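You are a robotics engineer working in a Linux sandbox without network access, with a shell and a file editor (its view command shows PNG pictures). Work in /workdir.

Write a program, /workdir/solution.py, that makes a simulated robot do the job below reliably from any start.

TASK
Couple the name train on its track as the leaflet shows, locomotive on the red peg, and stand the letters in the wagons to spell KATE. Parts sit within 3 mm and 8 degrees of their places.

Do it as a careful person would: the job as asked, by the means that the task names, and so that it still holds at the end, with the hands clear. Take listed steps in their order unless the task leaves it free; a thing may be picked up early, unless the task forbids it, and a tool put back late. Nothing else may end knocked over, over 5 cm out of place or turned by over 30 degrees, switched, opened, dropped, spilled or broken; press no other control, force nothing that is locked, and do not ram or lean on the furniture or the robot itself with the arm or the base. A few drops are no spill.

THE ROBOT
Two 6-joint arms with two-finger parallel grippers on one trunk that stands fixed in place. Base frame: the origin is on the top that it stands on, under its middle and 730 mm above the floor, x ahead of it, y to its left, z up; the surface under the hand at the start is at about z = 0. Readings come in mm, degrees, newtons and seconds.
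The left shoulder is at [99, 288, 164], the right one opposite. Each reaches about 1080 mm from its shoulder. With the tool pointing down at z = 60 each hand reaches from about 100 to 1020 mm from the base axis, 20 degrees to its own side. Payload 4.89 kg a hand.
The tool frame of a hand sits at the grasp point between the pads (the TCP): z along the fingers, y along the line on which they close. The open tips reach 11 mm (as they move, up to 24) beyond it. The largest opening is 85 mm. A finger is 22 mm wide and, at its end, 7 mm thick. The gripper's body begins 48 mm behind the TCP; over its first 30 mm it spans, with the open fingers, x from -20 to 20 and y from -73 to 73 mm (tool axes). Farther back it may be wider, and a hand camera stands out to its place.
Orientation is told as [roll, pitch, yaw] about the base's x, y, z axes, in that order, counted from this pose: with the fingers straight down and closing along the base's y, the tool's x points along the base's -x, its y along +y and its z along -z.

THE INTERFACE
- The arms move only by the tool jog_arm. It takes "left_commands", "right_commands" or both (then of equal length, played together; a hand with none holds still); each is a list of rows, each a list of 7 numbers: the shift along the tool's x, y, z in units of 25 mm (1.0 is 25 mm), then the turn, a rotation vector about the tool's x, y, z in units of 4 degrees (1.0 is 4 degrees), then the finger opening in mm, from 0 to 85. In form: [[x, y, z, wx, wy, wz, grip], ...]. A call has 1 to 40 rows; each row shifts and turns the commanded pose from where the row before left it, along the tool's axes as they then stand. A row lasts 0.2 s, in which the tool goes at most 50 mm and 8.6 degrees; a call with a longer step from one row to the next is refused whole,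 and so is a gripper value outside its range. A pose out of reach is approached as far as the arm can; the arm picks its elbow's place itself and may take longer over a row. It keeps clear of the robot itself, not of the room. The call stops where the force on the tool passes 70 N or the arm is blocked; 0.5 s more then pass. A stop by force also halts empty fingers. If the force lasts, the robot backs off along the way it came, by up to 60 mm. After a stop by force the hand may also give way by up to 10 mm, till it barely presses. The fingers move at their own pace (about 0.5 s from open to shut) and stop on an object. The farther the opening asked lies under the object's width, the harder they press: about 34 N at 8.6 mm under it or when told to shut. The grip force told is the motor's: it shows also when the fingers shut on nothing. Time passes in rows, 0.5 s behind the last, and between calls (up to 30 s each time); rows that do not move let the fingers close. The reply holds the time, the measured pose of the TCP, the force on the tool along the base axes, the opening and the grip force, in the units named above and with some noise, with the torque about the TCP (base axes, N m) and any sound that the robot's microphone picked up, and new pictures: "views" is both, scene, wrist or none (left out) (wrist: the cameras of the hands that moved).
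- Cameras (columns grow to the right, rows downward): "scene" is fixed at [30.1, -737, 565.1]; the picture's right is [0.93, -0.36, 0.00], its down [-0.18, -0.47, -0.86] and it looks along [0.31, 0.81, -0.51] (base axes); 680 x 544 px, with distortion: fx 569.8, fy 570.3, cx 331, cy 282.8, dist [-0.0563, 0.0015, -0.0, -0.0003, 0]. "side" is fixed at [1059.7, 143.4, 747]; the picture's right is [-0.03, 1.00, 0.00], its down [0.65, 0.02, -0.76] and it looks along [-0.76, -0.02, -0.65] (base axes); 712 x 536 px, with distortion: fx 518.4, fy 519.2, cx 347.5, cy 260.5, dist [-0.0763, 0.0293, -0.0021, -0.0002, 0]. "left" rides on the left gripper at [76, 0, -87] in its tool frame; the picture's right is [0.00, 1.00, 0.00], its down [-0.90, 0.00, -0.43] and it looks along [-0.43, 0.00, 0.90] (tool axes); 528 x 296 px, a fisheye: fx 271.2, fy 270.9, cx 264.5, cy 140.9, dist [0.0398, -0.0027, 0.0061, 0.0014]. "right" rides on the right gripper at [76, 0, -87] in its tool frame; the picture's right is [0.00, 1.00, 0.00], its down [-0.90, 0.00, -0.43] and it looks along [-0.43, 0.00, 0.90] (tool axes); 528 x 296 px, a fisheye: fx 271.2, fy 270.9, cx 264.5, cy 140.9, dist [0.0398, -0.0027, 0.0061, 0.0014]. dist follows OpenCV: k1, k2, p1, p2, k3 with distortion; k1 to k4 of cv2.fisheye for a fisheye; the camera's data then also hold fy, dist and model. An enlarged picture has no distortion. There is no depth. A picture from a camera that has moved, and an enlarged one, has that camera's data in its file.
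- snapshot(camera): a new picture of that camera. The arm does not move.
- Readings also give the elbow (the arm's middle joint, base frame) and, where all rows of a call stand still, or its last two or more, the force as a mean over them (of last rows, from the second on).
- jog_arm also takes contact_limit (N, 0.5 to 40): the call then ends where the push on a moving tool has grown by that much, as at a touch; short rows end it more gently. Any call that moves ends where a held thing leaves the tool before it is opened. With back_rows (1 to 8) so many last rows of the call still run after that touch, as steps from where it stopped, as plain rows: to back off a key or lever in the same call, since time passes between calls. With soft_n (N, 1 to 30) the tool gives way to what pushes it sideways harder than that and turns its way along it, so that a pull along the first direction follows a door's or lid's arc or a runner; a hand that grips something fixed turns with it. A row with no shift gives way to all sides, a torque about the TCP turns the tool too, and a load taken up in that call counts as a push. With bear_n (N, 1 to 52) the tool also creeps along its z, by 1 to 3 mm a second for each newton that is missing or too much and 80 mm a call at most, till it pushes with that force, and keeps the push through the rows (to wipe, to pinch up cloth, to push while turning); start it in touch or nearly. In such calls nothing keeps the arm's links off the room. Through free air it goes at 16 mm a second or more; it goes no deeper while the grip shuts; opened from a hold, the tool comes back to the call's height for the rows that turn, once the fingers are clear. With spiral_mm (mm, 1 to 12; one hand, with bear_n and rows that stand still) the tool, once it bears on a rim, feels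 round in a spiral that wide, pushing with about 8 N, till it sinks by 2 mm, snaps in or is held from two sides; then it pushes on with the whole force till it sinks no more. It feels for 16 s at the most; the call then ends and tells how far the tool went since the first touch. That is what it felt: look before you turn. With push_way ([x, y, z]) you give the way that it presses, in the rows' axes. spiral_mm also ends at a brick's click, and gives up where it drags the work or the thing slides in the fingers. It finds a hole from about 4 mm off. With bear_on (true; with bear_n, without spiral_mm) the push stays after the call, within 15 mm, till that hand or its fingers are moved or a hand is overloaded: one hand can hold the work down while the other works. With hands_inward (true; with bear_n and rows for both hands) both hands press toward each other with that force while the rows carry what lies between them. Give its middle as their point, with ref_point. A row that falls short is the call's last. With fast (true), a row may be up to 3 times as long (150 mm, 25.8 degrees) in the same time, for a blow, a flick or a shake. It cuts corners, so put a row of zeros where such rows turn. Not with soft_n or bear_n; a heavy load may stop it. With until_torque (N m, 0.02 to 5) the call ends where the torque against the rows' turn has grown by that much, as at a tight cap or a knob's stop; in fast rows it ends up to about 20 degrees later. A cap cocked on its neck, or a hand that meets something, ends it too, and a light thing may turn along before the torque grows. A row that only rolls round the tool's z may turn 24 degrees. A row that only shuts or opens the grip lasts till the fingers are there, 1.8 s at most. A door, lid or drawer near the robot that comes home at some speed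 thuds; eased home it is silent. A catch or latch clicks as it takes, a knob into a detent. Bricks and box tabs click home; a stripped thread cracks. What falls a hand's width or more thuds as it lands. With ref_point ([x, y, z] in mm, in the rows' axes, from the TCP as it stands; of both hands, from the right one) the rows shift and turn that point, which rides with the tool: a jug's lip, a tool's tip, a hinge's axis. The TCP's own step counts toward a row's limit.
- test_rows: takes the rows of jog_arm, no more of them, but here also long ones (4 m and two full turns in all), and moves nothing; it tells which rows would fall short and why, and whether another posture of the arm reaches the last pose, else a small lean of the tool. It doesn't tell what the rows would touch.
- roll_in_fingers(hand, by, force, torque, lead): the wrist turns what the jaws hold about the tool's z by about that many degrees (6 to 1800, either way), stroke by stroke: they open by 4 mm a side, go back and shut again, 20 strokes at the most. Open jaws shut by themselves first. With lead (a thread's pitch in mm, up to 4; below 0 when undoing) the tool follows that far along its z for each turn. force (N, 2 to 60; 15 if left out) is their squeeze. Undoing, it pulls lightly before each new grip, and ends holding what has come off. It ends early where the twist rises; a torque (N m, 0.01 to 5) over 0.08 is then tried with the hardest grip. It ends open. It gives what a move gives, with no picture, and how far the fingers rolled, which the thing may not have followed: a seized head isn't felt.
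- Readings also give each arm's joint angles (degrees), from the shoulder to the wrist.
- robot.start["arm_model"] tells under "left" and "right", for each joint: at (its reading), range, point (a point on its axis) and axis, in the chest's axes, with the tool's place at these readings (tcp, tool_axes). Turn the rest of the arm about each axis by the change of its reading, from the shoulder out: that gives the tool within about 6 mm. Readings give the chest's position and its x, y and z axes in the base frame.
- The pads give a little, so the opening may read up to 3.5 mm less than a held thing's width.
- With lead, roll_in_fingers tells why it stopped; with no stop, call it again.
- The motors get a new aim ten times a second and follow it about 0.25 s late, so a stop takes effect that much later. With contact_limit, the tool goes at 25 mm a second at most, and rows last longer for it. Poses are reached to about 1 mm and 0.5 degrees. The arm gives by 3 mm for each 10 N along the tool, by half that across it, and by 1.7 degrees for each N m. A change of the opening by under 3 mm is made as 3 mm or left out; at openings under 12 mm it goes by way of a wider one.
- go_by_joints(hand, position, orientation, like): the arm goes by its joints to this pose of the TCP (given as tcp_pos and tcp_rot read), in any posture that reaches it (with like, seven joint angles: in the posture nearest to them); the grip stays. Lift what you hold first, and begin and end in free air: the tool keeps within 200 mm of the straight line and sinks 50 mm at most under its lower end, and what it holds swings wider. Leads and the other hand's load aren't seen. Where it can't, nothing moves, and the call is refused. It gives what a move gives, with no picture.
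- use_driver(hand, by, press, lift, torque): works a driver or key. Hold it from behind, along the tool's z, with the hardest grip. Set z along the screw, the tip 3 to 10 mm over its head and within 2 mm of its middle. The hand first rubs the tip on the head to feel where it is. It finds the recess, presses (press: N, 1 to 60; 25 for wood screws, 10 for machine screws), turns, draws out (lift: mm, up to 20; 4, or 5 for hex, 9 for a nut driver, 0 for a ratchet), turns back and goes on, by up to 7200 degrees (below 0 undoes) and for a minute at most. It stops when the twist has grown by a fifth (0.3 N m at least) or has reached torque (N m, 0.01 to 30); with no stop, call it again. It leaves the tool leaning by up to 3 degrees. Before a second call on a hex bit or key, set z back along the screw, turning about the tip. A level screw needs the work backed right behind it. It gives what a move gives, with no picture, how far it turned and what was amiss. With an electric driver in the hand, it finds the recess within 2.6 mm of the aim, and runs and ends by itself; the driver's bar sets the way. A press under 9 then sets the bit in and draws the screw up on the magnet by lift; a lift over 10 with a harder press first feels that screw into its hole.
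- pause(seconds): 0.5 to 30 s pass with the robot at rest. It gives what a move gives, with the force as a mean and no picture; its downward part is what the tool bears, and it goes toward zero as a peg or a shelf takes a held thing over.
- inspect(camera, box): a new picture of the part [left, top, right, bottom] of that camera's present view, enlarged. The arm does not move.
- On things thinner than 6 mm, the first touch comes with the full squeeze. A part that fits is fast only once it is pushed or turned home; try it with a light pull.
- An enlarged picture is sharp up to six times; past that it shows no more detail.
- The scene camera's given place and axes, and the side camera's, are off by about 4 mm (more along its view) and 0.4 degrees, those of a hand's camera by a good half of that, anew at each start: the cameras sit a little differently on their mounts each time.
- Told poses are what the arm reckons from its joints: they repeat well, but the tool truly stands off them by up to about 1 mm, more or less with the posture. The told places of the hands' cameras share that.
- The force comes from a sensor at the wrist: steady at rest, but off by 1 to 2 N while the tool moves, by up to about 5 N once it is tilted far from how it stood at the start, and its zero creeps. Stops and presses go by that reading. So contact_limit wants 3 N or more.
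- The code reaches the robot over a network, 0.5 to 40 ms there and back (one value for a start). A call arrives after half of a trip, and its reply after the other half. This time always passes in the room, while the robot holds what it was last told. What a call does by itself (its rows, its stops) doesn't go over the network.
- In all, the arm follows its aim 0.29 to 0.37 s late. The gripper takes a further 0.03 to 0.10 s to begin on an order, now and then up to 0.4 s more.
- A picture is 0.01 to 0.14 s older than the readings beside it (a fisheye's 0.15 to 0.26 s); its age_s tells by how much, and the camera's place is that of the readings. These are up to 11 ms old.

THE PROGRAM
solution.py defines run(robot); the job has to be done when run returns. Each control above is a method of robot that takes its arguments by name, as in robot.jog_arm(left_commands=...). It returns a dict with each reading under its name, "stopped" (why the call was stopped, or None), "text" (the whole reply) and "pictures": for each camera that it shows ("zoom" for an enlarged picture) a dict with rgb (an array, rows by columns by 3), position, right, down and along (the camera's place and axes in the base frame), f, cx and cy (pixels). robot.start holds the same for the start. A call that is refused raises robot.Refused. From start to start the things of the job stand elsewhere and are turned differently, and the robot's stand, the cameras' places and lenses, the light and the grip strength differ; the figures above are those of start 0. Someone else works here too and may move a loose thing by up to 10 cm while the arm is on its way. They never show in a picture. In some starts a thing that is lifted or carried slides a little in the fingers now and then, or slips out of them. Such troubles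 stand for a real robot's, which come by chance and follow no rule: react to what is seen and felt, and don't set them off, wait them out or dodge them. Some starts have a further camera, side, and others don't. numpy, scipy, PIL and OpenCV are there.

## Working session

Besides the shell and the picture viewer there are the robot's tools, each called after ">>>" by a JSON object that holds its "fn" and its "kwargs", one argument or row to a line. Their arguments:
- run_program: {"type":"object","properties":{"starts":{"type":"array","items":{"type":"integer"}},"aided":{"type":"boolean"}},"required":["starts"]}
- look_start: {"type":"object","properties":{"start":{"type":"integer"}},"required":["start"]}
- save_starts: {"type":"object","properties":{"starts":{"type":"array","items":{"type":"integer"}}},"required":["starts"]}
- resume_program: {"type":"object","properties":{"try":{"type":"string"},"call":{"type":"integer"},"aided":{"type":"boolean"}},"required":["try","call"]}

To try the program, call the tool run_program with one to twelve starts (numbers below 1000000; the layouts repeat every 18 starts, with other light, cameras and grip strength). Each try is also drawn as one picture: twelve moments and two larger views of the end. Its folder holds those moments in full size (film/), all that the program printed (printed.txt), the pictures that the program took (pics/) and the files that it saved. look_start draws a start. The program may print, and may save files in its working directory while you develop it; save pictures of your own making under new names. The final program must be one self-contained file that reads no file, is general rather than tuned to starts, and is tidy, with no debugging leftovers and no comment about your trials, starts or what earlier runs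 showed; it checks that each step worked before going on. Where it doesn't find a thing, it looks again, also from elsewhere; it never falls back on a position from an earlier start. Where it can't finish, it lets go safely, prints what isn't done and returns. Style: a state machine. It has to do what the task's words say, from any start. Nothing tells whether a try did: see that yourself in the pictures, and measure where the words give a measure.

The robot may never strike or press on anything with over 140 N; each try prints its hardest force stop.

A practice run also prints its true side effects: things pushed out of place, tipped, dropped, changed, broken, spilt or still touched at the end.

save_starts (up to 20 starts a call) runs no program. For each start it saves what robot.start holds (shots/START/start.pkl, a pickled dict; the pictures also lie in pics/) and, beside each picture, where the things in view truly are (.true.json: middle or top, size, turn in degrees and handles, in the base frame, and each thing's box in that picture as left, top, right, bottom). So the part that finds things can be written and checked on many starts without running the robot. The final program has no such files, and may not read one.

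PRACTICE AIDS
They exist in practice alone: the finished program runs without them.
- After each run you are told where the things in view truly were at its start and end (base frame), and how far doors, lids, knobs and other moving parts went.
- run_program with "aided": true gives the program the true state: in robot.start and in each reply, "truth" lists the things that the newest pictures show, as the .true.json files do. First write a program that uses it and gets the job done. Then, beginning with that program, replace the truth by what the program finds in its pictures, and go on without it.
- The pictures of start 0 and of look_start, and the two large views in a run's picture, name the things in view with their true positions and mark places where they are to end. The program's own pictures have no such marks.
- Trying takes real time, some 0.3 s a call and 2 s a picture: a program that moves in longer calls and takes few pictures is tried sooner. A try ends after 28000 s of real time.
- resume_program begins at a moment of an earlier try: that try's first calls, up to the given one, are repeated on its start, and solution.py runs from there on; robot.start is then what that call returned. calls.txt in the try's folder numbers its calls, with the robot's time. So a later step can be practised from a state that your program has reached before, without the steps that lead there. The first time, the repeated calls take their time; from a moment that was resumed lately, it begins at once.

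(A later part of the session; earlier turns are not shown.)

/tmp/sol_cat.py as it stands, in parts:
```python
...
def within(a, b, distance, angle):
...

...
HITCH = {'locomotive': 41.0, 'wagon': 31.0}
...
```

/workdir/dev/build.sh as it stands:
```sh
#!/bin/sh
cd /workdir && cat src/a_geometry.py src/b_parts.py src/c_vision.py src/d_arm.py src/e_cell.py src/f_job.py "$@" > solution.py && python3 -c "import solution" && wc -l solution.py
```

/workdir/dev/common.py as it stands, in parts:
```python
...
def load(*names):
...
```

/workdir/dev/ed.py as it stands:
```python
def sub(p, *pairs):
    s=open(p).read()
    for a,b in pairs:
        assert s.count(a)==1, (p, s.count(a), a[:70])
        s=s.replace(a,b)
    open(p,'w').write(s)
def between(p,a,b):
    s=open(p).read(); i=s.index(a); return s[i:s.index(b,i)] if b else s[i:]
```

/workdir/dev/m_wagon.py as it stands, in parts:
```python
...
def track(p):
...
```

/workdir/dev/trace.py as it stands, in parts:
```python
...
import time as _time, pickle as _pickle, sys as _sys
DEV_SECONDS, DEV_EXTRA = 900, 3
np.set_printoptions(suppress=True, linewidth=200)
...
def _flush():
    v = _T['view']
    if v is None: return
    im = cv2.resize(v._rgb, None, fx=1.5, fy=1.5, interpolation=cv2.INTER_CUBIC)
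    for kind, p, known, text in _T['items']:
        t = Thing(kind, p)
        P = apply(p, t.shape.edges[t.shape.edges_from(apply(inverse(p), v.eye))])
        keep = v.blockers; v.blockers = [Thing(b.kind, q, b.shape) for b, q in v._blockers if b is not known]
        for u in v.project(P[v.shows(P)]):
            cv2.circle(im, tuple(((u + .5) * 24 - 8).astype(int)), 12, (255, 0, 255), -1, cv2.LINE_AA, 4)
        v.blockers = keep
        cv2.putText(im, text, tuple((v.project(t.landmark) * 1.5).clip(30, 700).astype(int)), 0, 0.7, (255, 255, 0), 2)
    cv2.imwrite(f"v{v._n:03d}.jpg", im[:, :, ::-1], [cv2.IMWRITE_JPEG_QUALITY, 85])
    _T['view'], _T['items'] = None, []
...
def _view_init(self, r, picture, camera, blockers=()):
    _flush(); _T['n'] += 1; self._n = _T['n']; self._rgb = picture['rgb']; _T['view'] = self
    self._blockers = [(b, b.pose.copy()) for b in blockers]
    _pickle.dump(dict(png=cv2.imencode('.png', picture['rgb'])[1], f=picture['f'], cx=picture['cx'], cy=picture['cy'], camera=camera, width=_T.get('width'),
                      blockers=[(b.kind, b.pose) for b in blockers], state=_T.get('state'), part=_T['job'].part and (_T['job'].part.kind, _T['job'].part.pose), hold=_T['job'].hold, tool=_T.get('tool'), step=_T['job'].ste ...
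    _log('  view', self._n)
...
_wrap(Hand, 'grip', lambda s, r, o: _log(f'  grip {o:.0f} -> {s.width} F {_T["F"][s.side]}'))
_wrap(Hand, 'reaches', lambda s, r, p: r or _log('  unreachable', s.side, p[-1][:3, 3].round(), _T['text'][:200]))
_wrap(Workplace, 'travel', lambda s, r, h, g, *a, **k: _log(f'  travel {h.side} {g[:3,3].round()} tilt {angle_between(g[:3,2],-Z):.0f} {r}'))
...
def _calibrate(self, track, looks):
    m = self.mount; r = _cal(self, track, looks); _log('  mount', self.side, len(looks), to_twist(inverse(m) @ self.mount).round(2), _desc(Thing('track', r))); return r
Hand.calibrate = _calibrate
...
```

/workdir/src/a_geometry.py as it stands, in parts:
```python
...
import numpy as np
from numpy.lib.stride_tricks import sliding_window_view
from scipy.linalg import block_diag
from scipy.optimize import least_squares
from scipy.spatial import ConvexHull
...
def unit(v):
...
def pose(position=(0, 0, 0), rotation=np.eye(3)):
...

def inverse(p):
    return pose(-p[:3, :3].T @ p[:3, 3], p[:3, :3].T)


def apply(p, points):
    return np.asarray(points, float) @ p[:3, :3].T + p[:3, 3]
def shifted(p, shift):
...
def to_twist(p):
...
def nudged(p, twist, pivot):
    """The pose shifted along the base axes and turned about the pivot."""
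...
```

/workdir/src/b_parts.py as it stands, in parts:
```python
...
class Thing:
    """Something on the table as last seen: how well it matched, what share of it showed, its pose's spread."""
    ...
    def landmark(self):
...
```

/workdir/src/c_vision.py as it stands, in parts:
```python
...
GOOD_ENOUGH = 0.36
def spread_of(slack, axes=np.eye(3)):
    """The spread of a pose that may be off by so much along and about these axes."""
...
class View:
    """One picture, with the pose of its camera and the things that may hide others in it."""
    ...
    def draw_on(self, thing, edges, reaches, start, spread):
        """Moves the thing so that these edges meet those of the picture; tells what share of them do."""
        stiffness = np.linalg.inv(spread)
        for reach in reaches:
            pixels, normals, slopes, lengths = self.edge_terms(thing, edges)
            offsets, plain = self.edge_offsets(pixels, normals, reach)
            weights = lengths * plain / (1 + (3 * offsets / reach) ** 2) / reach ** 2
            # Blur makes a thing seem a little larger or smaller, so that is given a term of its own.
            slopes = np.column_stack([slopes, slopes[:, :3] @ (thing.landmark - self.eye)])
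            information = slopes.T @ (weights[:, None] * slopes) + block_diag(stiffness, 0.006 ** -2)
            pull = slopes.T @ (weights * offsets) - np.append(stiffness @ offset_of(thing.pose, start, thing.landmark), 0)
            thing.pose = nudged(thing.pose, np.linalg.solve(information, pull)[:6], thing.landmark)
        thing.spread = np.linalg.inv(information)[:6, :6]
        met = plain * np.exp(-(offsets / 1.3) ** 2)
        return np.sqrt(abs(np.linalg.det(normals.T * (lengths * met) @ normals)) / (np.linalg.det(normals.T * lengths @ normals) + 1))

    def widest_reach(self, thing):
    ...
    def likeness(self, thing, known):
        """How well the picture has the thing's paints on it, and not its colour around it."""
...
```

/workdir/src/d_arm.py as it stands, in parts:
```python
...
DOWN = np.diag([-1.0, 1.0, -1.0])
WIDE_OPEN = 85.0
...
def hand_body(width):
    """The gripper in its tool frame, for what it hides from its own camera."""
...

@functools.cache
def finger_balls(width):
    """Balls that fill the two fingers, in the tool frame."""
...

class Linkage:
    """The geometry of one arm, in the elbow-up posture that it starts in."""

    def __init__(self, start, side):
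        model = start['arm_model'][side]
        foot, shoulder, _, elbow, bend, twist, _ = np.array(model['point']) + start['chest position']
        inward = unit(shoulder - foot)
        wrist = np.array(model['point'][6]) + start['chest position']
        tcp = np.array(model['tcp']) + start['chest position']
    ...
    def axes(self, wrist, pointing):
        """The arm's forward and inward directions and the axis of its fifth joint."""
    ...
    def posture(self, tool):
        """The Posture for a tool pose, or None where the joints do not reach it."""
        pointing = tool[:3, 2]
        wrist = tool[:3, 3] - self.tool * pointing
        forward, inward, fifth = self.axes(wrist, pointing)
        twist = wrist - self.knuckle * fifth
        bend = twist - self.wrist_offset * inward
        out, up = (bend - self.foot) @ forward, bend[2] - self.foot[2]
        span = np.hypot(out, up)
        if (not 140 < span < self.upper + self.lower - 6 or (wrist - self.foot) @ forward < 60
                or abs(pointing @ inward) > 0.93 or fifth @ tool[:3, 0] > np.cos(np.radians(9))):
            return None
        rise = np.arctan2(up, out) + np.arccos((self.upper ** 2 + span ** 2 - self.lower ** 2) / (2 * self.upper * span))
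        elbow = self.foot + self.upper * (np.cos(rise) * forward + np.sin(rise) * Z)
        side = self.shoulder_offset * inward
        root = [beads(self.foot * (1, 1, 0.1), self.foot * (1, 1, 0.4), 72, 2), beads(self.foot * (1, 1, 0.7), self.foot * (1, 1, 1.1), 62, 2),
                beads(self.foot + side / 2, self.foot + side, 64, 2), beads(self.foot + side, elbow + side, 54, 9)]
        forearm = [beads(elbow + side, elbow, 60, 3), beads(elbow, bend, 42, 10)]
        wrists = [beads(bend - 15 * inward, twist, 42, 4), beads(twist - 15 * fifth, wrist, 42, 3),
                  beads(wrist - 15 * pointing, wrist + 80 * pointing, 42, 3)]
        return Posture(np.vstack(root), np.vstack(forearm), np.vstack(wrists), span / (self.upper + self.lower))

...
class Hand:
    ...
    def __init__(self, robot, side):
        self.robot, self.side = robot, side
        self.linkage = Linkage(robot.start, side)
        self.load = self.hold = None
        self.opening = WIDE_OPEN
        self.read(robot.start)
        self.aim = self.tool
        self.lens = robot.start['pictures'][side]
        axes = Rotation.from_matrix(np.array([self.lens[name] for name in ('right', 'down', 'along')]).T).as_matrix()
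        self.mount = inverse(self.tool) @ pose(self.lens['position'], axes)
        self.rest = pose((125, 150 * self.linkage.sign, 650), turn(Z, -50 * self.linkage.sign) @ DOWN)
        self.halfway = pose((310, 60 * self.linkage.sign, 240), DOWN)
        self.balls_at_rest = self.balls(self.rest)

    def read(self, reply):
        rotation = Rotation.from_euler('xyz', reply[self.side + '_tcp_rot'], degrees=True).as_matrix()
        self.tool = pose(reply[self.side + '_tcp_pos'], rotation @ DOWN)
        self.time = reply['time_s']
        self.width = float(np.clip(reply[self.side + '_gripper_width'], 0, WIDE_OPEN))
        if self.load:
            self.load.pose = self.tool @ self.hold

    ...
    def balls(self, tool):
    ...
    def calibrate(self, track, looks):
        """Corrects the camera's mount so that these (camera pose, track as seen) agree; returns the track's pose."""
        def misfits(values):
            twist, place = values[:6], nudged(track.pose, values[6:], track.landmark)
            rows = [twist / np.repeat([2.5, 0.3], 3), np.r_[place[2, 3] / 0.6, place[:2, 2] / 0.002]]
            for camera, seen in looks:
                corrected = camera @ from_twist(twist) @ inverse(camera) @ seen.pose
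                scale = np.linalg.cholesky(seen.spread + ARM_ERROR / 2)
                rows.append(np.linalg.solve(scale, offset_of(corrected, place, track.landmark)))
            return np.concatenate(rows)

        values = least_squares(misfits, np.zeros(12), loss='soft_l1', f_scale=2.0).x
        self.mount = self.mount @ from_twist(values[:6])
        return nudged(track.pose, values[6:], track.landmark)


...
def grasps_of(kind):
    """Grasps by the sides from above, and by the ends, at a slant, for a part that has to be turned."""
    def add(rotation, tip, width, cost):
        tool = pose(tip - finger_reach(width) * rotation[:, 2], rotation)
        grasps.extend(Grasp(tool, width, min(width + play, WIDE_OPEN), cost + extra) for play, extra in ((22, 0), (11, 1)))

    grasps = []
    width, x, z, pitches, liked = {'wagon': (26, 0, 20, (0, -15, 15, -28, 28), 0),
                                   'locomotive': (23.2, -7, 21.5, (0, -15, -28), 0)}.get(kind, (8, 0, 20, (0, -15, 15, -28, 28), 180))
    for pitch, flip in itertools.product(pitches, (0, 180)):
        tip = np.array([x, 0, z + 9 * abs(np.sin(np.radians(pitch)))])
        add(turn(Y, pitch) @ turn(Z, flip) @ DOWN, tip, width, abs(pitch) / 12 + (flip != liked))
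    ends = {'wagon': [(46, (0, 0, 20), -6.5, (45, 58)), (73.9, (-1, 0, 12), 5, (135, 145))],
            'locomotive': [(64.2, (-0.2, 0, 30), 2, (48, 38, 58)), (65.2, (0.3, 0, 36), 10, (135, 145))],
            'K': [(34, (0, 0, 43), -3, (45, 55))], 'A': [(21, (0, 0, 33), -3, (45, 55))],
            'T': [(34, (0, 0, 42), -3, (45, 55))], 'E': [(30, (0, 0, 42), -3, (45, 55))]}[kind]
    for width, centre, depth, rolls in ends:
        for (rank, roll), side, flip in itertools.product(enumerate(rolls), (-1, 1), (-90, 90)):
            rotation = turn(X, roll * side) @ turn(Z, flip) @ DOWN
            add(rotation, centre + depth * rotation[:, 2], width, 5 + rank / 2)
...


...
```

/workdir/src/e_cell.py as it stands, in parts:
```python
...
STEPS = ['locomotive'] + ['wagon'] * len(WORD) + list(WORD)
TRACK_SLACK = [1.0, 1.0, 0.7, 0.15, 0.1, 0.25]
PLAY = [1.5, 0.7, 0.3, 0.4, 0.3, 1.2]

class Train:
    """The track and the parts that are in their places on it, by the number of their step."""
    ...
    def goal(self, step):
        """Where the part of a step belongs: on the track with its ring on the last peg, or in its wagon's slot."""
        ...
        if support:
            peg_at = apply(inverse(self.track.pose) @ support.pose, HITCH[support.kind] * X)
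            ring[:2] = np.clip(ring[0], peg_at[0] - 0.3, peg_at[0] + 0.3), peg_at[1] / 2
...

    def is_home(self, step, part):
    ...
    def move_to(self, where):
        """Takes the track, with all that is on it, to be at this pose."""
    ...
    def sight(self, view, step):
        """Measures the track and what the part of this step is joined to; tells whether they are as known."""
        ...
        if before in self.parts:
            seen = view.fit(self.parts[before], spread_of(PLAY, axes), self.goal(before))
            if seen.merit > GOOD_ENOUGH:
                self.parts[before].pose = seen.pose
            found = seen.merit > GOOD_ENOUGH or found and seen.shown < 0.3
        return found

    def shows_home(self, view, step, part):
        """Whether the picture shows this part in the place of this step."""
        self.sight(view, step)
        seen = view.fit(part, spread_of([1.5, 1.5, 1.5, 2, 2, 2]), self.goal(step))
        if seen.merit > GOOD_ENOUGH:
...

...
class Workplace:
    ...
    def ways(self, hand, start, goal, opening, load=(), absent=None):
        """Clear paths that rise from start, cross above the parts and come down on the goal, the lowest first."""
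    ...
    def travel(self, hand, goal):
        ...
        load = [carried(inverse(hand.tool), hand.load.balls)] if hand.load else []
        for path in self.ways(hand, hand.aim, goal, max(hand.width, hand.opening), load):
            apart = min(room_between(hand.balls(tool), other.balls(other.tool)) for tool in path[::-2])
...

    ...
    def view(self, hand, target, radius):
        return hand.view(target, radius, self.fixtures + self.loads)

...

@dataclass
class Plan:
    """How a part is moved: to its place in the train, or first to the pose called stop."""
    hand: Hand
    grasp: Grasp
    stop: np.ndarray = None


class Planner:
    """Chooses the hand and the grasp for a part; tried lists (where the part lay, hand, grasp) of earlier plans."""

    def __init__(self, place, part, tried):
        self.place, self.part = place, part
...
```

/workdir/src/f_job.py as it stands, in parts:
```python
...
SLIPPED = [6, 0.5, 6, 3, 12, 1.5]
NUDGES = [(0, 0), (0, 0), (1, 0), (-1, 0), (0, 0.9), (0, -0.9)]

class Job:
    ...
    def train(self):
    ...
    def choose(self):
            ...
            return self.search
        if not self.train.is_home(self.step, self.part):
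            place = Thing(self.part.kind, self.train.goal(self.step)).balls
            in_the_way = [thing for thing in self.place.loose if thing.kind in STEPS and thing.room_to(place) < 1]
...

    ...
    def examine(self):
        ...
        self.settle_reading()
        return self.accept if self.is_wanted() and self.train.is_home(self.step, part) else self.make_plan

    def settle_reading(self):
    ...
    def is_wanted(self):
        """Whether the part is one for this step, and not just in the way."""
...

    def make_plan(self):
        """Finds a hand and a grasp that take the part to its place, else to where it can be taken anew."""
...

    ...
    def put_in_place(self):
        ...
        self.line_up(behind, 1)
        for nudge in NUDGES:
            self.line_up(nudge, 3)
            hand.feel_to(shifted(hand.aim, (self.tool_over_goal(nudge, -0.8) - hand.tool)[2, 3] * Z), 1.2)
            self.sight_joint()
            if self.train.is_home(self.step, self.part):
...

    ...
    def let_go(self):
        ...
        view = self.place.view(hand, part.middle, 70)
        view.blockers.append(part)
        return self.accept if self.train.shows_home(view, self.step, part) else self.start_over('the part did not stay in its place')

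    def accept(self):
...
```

View /workdir/dev/a.png

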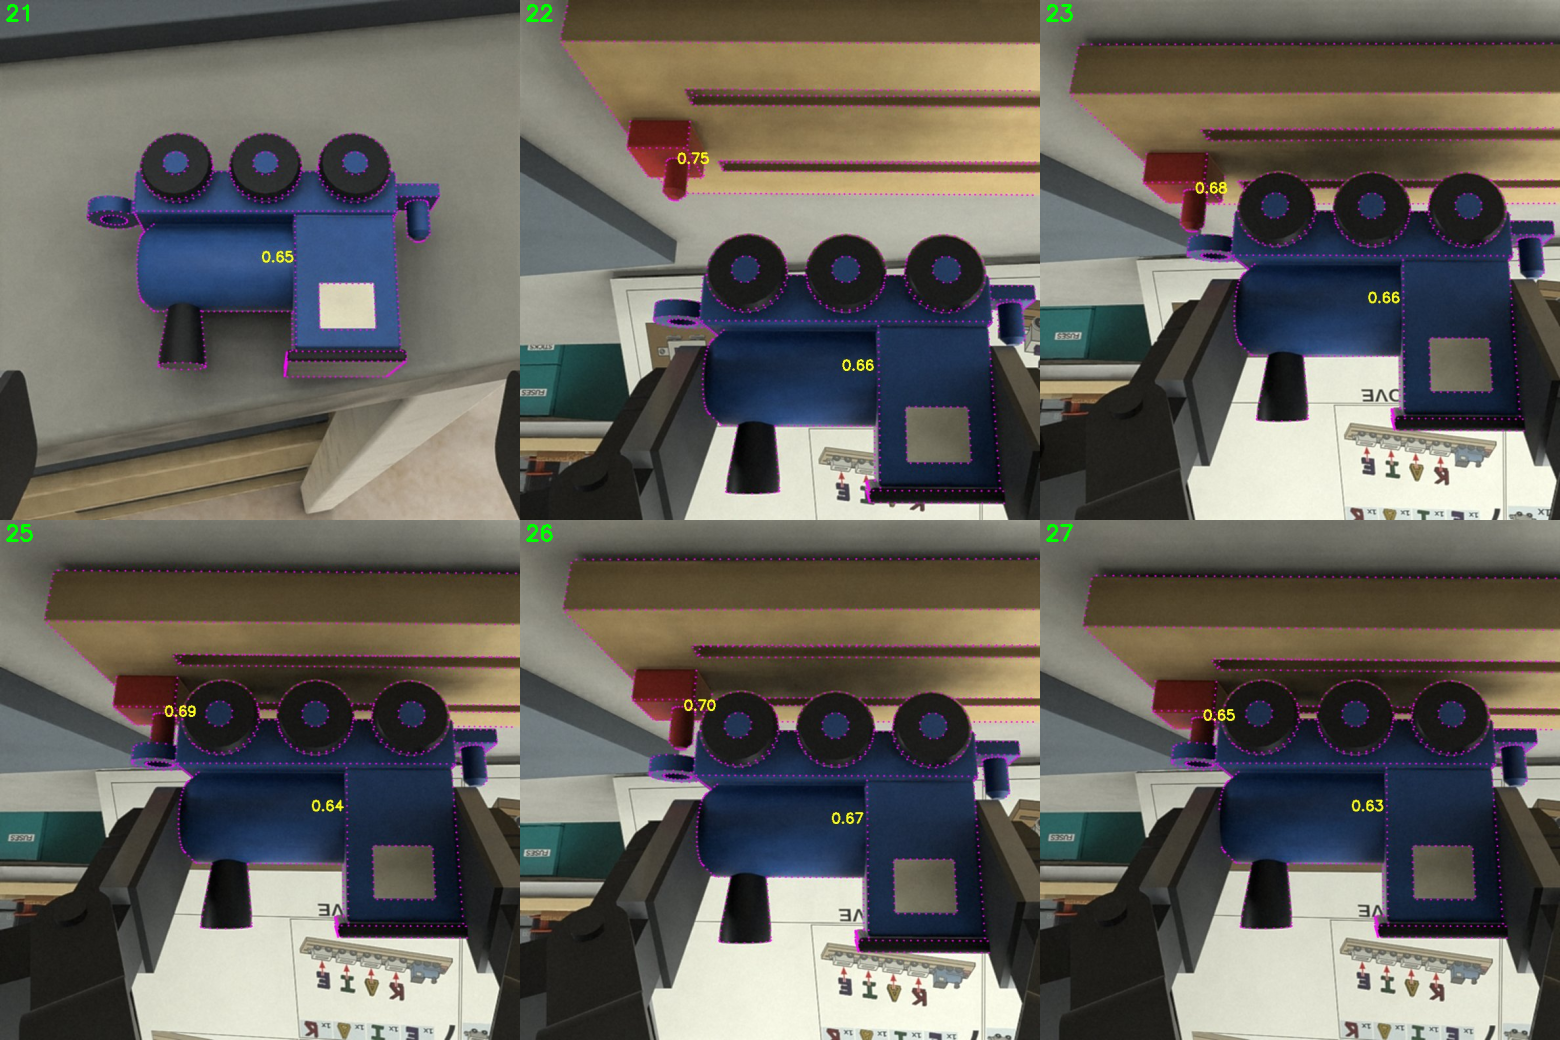

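```bash
cd /workdir && python - <<'EOF'
import sys; sys.path.insert(0,'/workdir/dev')
from ed import *
sub('src/a_geometry.py',('''def inverse(p):
    return pose(-p[:3, :3].T @ p[:3, 3], p[:3, :3].T)


''',''),("from scipy.linalg import block_diag\n","from numpy.linalg import inv as inverse\nfrom scipy.linalg import block_diag\n"),
("from numpy.lib.stride_tricks import sliding_window_view\nfrom numpy.linalg import inv as inverse\n","from numpy.lib.stride_tricks import sliding_window_view\nfrom numpy.linalg import inv as inverse\n"))
s=open('src/c_vision.py').read().replace('np.linalg.inv(','inverse('); open('src/c_vision.py','w').write(s)
p='src/d_arm.py'
sub(p,("        self.opening = WIDE_OPEN\n        self.read(robot.start)","        self.opening, self.offset = WIDE_OPEN, np.zeros(3)\n        self.read(robot.start)"),
("pose(reply[self.side + '_tcp_pos'], rotation @ DOWN)","pose(reply[self.side + '_tcp_pos'] + self.offset, rotation @ DOWN)"),
('''"""Corrects the camera's mount so that these (camera pose, track as seen) agree; returns the track's pose."""''',
 '''"""Corrects the camera's mount so that these (camera pose, track as seen) agree; returns the track's pose.

        The arm's readings get an offset by which the red peg stays where it is known, so both arms agree on it.
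        """'''),
("        return nudged(track.pose, values[6:], track.landmark)\n",
"""        found = nudged(track.pose, values[6:], track.landmark)
        shift = np.r_[track.landmark[:2], track.shape.landmark[2]] - apply(found, track.shape.landmark)
        self.offset, self.aim, self.tool = self.offset + shift, shifted(self.aim, shift), shifted(self.tool, shift)
        return shifted(found, shift)
"""),
("span < self.upper + self.lower - 6","span < self.upper + self.lower - 14"),
("class Linkage:",'''@dataclass
class Screen:
    """Balls that stand in the way of sight."""
    balls: np.ndarray

    def hides(self, points, eye):
        offsets = self.balls[:, :3] - eye
        along = unit(points - eye) @ offsets.T
        return (((offsets ** 2).sum(1) - along ** 2 < self.balls[:, 3] ** 2) & (along > 0)).any(1)


class Linkage:'''))
p='src/e_cell.py'
sub(p,("        return hand.view(target, radius, self.fixtures + self.loads)",
"""        postures = filter(None, (each.linkage.posture(each.tool) for each in self.hands))
        return hand.view(target, radius, [Screen(posture.root) for posture in postures] + self.fixtures + self.loads)"""),
("        for path in self.ways(hand, hand.aim, goal, max(hand.width, hand.opening), load):","        for path in itertools.islice(self.ways(hand, hand.aim, goal, max(hand.width, hand.opening), load), 4):"))
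p='src/f_job.py'
sub(p,("NUDGES = [(0, 0), (0, 0), (1, 0), (-1, 0), (0, 0.9), (0, -0.9)]","LOWERINGS = [((0, 0), 9), ((0, 0), 14), ((1, 0), 14), ((-1, 0), 14), ((0, 0.9), 14), ((0, -0.9), 14)]"),
("for nudge in NUDGES:","for nudge, force in LOWERINGS:"),("- hand.tool)[2, 3] * Z), 1.2)\n","- hand.tool)[2, 3] * Z), 1.2, force)\n"))
p='dev/trace.py'
sub(p,("self._blockers = [(b, b.pose.copy()) for b in blockers]","self._screens = [b for b in blockers if isinstance(b, Screen)]; blockers = [b for b in blockers if not isinstance(b, Screen)]; self._blockers = [(b, b.pose.copy()) for b in blockers]"),
("for b, q in v._blockers if b is not known]","for b, q in v._blockers if b is not known] + v._screens"),
("_T['text'][:200]","_T['text'][:110]"),
("to_twist(inverse(m) @ self.mount).round(2), _desc","to_twist(inverse(m) @ self.mount).round(2), self.offset.round(1), _desc"))
EOF
cat > dev/rep.py <<'EOF'
import sys; sys.path.insert(0,'dev')
from common import *
g=load('a_geometry.py','b_parts.py','c_vision.py','d_arm.py','e_cell.py','f_job.py'); globals().update(g)
np.set_printoptions(suppress=True,linewidth=200)
def rec(run,n): return pickle.load(open(f'runs/{run}/v{n:03d}.pkl','rb'))
def view_of(d,blockers=None):
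    pic=dict(rgb=cv2.imdecode(d['png'],1),f=d['f'],cx=d['cx'],cy=d['cy'])
    B=[Thing(k,p,hand_body(d['width']) if k=='hand' else None) for k,p in d['blockers']]
    v=View(pic,d['camera'],B if blockers is None else B[:1]+blockers); v.rgb=pic['rgb']; return v
EOF
cat > /tmp/t3.py <<'EOF'
import sys; sys.path.insert(0,'dev')
from rep import *
run='008_start1'
tr=Thing('track',[p for k,p in rec(run,22)['blockers'] if k=='track'][0]); tr.pose=shifted(tr.pose,[-2,-0.8,-1.0]); T=Train(tr)
for s in range(9): T.parts[s]=Thing(STEPS[s],T.goal(s))
F=View.fit
def fit(self,k,sp,st=None):
    r=F(self,k,sp,st); print(f'    {k.kind} {r.merit:.2f} sh{r.shown:.2f} like {self.likeness(r,k):.2f}',to_twist(inverse(st)@r.pose).round(1)); return r
View.fit=fit
for n,s in ((85,0),(86,1),(87,2),(88,2),(89,2),(90,5),(91,5),(92,5),(87,6),(88,6)):
    v=view_of(rec(run,n),[tr,*T.parts.values()]); print(n,s); print('  ',T.shows_home(v,s,T.parts[s]))
EOF
python /tmp/t3.py
```

```text
85 0
    track 0.79 sh0.17 like 1.00 [ 1.1  0.5 -0.5  0.  -0.  -0.2]
    locomotive 0.55 sh0.94 like 1.00 [-0.5 -0.  -0.4  0.1  0.1 -0.3]
   True
86 1
    track 0.33 sh0.20 like 0.92 [ 0.1  0.5 -0.3  0.1 -0.  -0.2]
    locomotive 0.51 sh0.78 like 1.00 [-0.3  0.1 -0.   0.1 -0.3 -0.1]
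    wagon 0.65 sh0.75 like 1.00 [-0.6 -0.3  0.3 -0.2 -0.1  0.3]
   True
87 2
    track 0.71 sh0.22 like 1.00 [ 0.   0.6 -0.3  0.  -0.  -0.2]
    wagon 0.63 sh0.74 like 1.00 [ 0.4 -0.3  0.  -0.1 -0.   0.2]
    wagon 0.66 sh0.75 like 1.00 [ 0.2  0.2 -0.2 -0.1 -0.2  0. ]
   True
88 2
    track 0.67 sh0.21 like 1.00 [-0.   0.  -0.2  0.   0.  -0.2]
    wagon 0.62 sh0.76 like 1.00 [-1.8 -0.2  0.   0.  -0.   0.4]
    wagon 0.60 sh0.77 like 1.00 [-0.4  0.4 -0.1  0.  -0.   0.1]
   True
89 2
    track 0.58 sh0.22 like 1.00 [-0.   0.5 -0.1  0.   0.  -0.1]
    wagon 0.58 sh0.53 like 1.00 [-2.1 -0.2  0.  -0.  -0.   0.4]
    wagon 0.61 sh0.78 like 1.00 [-0.3  0.4 -0.   0.1 -0.2 -0.1]
   True
90 5
    track 0.71 sh0.21 like 1.00 [-0.   0.4 -0.   0.   0.  -0.2]
    wagon 0.63 sh0.77 like 1.00 [-2.  -0.2 -0.   0.  -0.   0.3]
    K 0.72 sh0.88 like 1.00 [-0.1  0.1 -0.1 -0.5 -0.1 -0.2]
   True
91 5
    track 0.69 sh0.21 like 1.00 [-0.   1.3  0.2  0.   0.  -0.1]
    wagon 0.65 sh0.79 like 1.00 [-2.5 -0.2 -0.1 -0.  -0.   0.2]
    K 0.76 sh0.88 like 1.00 [-0.   0.   0.  -0.4  0.  -0.1]
   True
92 5
    track 0.69 sh0.21 like 1.00 [-0.   1.6  0.1  0.   0.  -0.1]
    wagon 0.61 sh0.70 like 1.00 [-2.5 -0.2 -0.1  0.1 -0.   0.4]
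    K 0.71 sh0.87 like 1.00 [ 0.  -0.1 -0.1 -0.6  0.1 -0.3]
   True
87 6
    track 0.67 sh0.22 like 1.00 [ 0.   0.6 -0.3  0.  -0.  -0.2]
    wagon 0.65 sh0.74 like 1.00 [ 2.5  0.2 -0.1 -0.1 -0.  -0. ]
    A 0.77 sh0.84 like 0.99 [ 0.2  0.3  0.   0.6 -0.4 -0.5]
   True
88 6
    track 0.67 sh0.22 like 1.00 [-0.   0.  -0.2  0.   0.  -0.2]
    wagon 0.60 sh0.76 like 1.00 [ 0.3  0.3  0.  -0.  -0.   0.1]
    A 0.77 sh0.84 like 0.99 [ 0.1 -0.1 -0.  -0.7 -0.3  0.6]
   True
```

```bash
cd /workdir && python - <<'EOF'
import sys; sys.path.insert(0,'/workdir/dev')
from ed import *
p='src/c_vision.py'
sub(p,("""        met = plain * np.exp(-(offsets / 1.3) ** 2)
        return np.sqrt(abs(np.linalg.det(normals.T * (lengths * met) @ normals)) / (np.linalg.det(normals.T * lengths @ normals) + 1))
""","""        return firmness(normals, lengths * plain * np.exp(-(offsets / 1.3) ** 2)) / (firmness(normals, lengths) + 0.1)
"""),
("@functools.cache\ndef resting_poses",'''def firmness(normals, lengths):
    """How much edge there is, with edges of a rare direction counting for more."""
    return np.sqrt(abs(np.linalg.det(normals.T * lengths @ normals + 0.03 * lengths.sum() * np.eye(2))))


@functools.cache
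def resting_poses'''))
p='src/e_cell.py'
sub(p,("PLAY = [1.5, 0.7, 0.3, 0.4, 0.3, 1.2]","PLAY = [2.5, 0.7, 0.3, 0.4, 0.3, 1.2]"),
("TRACK_SLACK = [1.0, 1.0, 0.7,","TRACK_SLACK = [1.5, 1.5, 0.7,"),
("""            seen = view.fit(self.parts[before], spread_of(PLAY, axes), self.goal(before))
            if seen.merit > GOOD_ENOUGH:
                self.parts[before].pose = seen.pose
""","""            support = self.parts[before]
            seen = view.fit(support, spread_of(PLAY, axes), self.goal(before))
            if seen.merit > GOOD_ENOUGH:
                # The track's long edges do not tell where along it the camera is, but a vehicle does.
                self.move_to(shifted(self.track.pose, axes[:, 0] * (axes[:, 0] @ (seen.middle - support.middle))))
                support.pose = seen.pose
"""))
sub('src/d_arm.py',("abs(pitch) / 12 + (flip != liked))","abs(pitch) / 12 + (flip != liked) * (3 if kind in HITCH else 1))"))
EOF
python /tmp/t3.py | grep -v "^[0-9]\|True"; dev/build.sh dev/trace.py; rm -f trace.txt
```

```text
    track 0.79 sh0.17 like 1.00 [ 1.2  0.6 -0.2  0.  -0.  -0.2]
    locomotive 0.55 sh0.94 like 1.00 [-0.5 -0.  -0.4  0.1  0.1 -0.3]
    track 0.62 sh0.20 like 0.92 [ 0.2  0.6 -0.1  0.1 -0.  -0.2]
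    locomotive 0.50 sh0.77 like 1.00 [ 0.9  0.2 -0.1  0.  -0.2 -0. ]
    wagon 0.64 sh0.75 like 1.00 [-0.7 -0.3  0.2 -0.2 -0.1  0.3]
    track 0.71 sh0.22 like 1.00 [ 0.   0.7 -0.1  0.  -0.  -0.2]
    wagon 0.63 sh0.74 like 1.00 [ 0.6 -0.4  0.  -0.1 -0.1  0.2]
    wagon 0.64 sh0.76 like 1.00 [-0.4  0.3 -0.2 -0.1 -0.2  0. ]
    track 0.67 sh0.22 like 1.00 [-0.   0.  -0.3  0.   0.  -0.2]
    wagon 0.63 sh0.75 like 1.00 [-1.8 -0.2 -0.   0.   0.   0.4]
    wagon 0.61 sh0.76 like 1.00 [-0.3  0.4 -0.1  0.  -0.   0.1]
    track 0.66 sh0.21 like 1.00 [-0.   0.6 -0.2  0.   0.  -0.1]
    wagon 0.58 sh0.54 like 1.00 [-2.1 -0.2 -0.  -0.  -0.   0.4]
    wagon 0.63 sh0.77 like 1.00 [-0.2  0.4  0.   0.1 -0.2 -0.1]
    track 0.75 sh0.21 like 1.00 [-0.   0.4 -0.1  0.   0.  -0.2]
    wagon 0.63 sh0.77 like 1.00 [-2.  -0.2 -0.   0.  -0.   0.3]
    K 0.72 sh0.88 like 1.00 [-0.1  0.1 -0.1 -0.5 -0.1 -0.2]
    track 0.74 sh0.21 like 1.00 [-0.   1.4 -0.   0.   0.  -0.1]
    wagon 0.65 sh0.78 like 1.00 [-2.4 -0.2 -0.  -0.  -0.   0.2]
    K 0.76 sh0.88 like 1.00 [-0.  -0.   0.1 -0.4  0.  -0.1]
    track 0.73 sh0.21 like 1.00 [-0.   1.7 -0.1  0.   0.  -0.1]
    wagon 0.60 sh0.71 like 1.00 [-2.4 -0.2 -0.1  0.1 -0.   0.4]
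    K 0.72 sh0.87 like 1.00 [ 0.  -0.1 -0.  -0.6  0.1 -0.3]
    track 0.65 sh0.22 like 1.00 [ 0.   0.7 -0.1  0.  -0.  -0.2]
    wagon 0.64 sh0.74 like 1.00 [ 0.9  0.2 -0.  -0.1 -0.1 -0. ]
    A 0.76 sh0.84 like 0.99 [ 0.1  0.2 -0.   0.6 -0.4 -0.5]
    track 0.67 sh0.22 like 1.00 [-0.   0.  -0.3  0.   0.  -0.2]
    wagon 0.60 sh0.77 like 1.00 [-1.3  0.3  0.  -0.  -0.   0.1]
    A 0.77 sh0.84 like 0.99 [ 0.1 -0.1 -0.  -0.7 -0.3  0.6]
1757 solution.py
```

```bash
cd /workdir && python - <<'EOF'
import sys; sys.path.insert(0,'/workdir/dev')
from ed import *
sub('src/e_cell.py',("""        self.sight(view, step)
        seen = view.fit(part""","""        view.blockers.append(part)
        self.sight(view, step)
        seen = view.fit(part"""))
sub('src/f_job.py',("        view.blockers.append(part)\n",""),
("        return self.accept if self.is_wanted() and self.train.is_home(self.step, part) else self.make_plan\n",
"        return self.accept if self.seems_home() and self.train.shows_home(view, self.step, part) else self.make_plan\n"),
("        if not self.train.is_home(self.step, self.part):\n            place","        if not self.seems_home():\n            place"),
("    def make_plan(self):","""    def seems_home(self):
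        return self.is_wanted() and within(self.train.goal(self.step), self.part.pose, 5, 8)

    def make_plan(self):"""))
sub('dev/trace.py',("DEV_SECONDS, DEV_EXTRA = 900, 3","DEV_SECONDS, DEV_EXTRA = 900, 5"))
EOF
dev/build.sh dev/trace.py; rm -f trace.txt
```

```text
1760 solution.py
```

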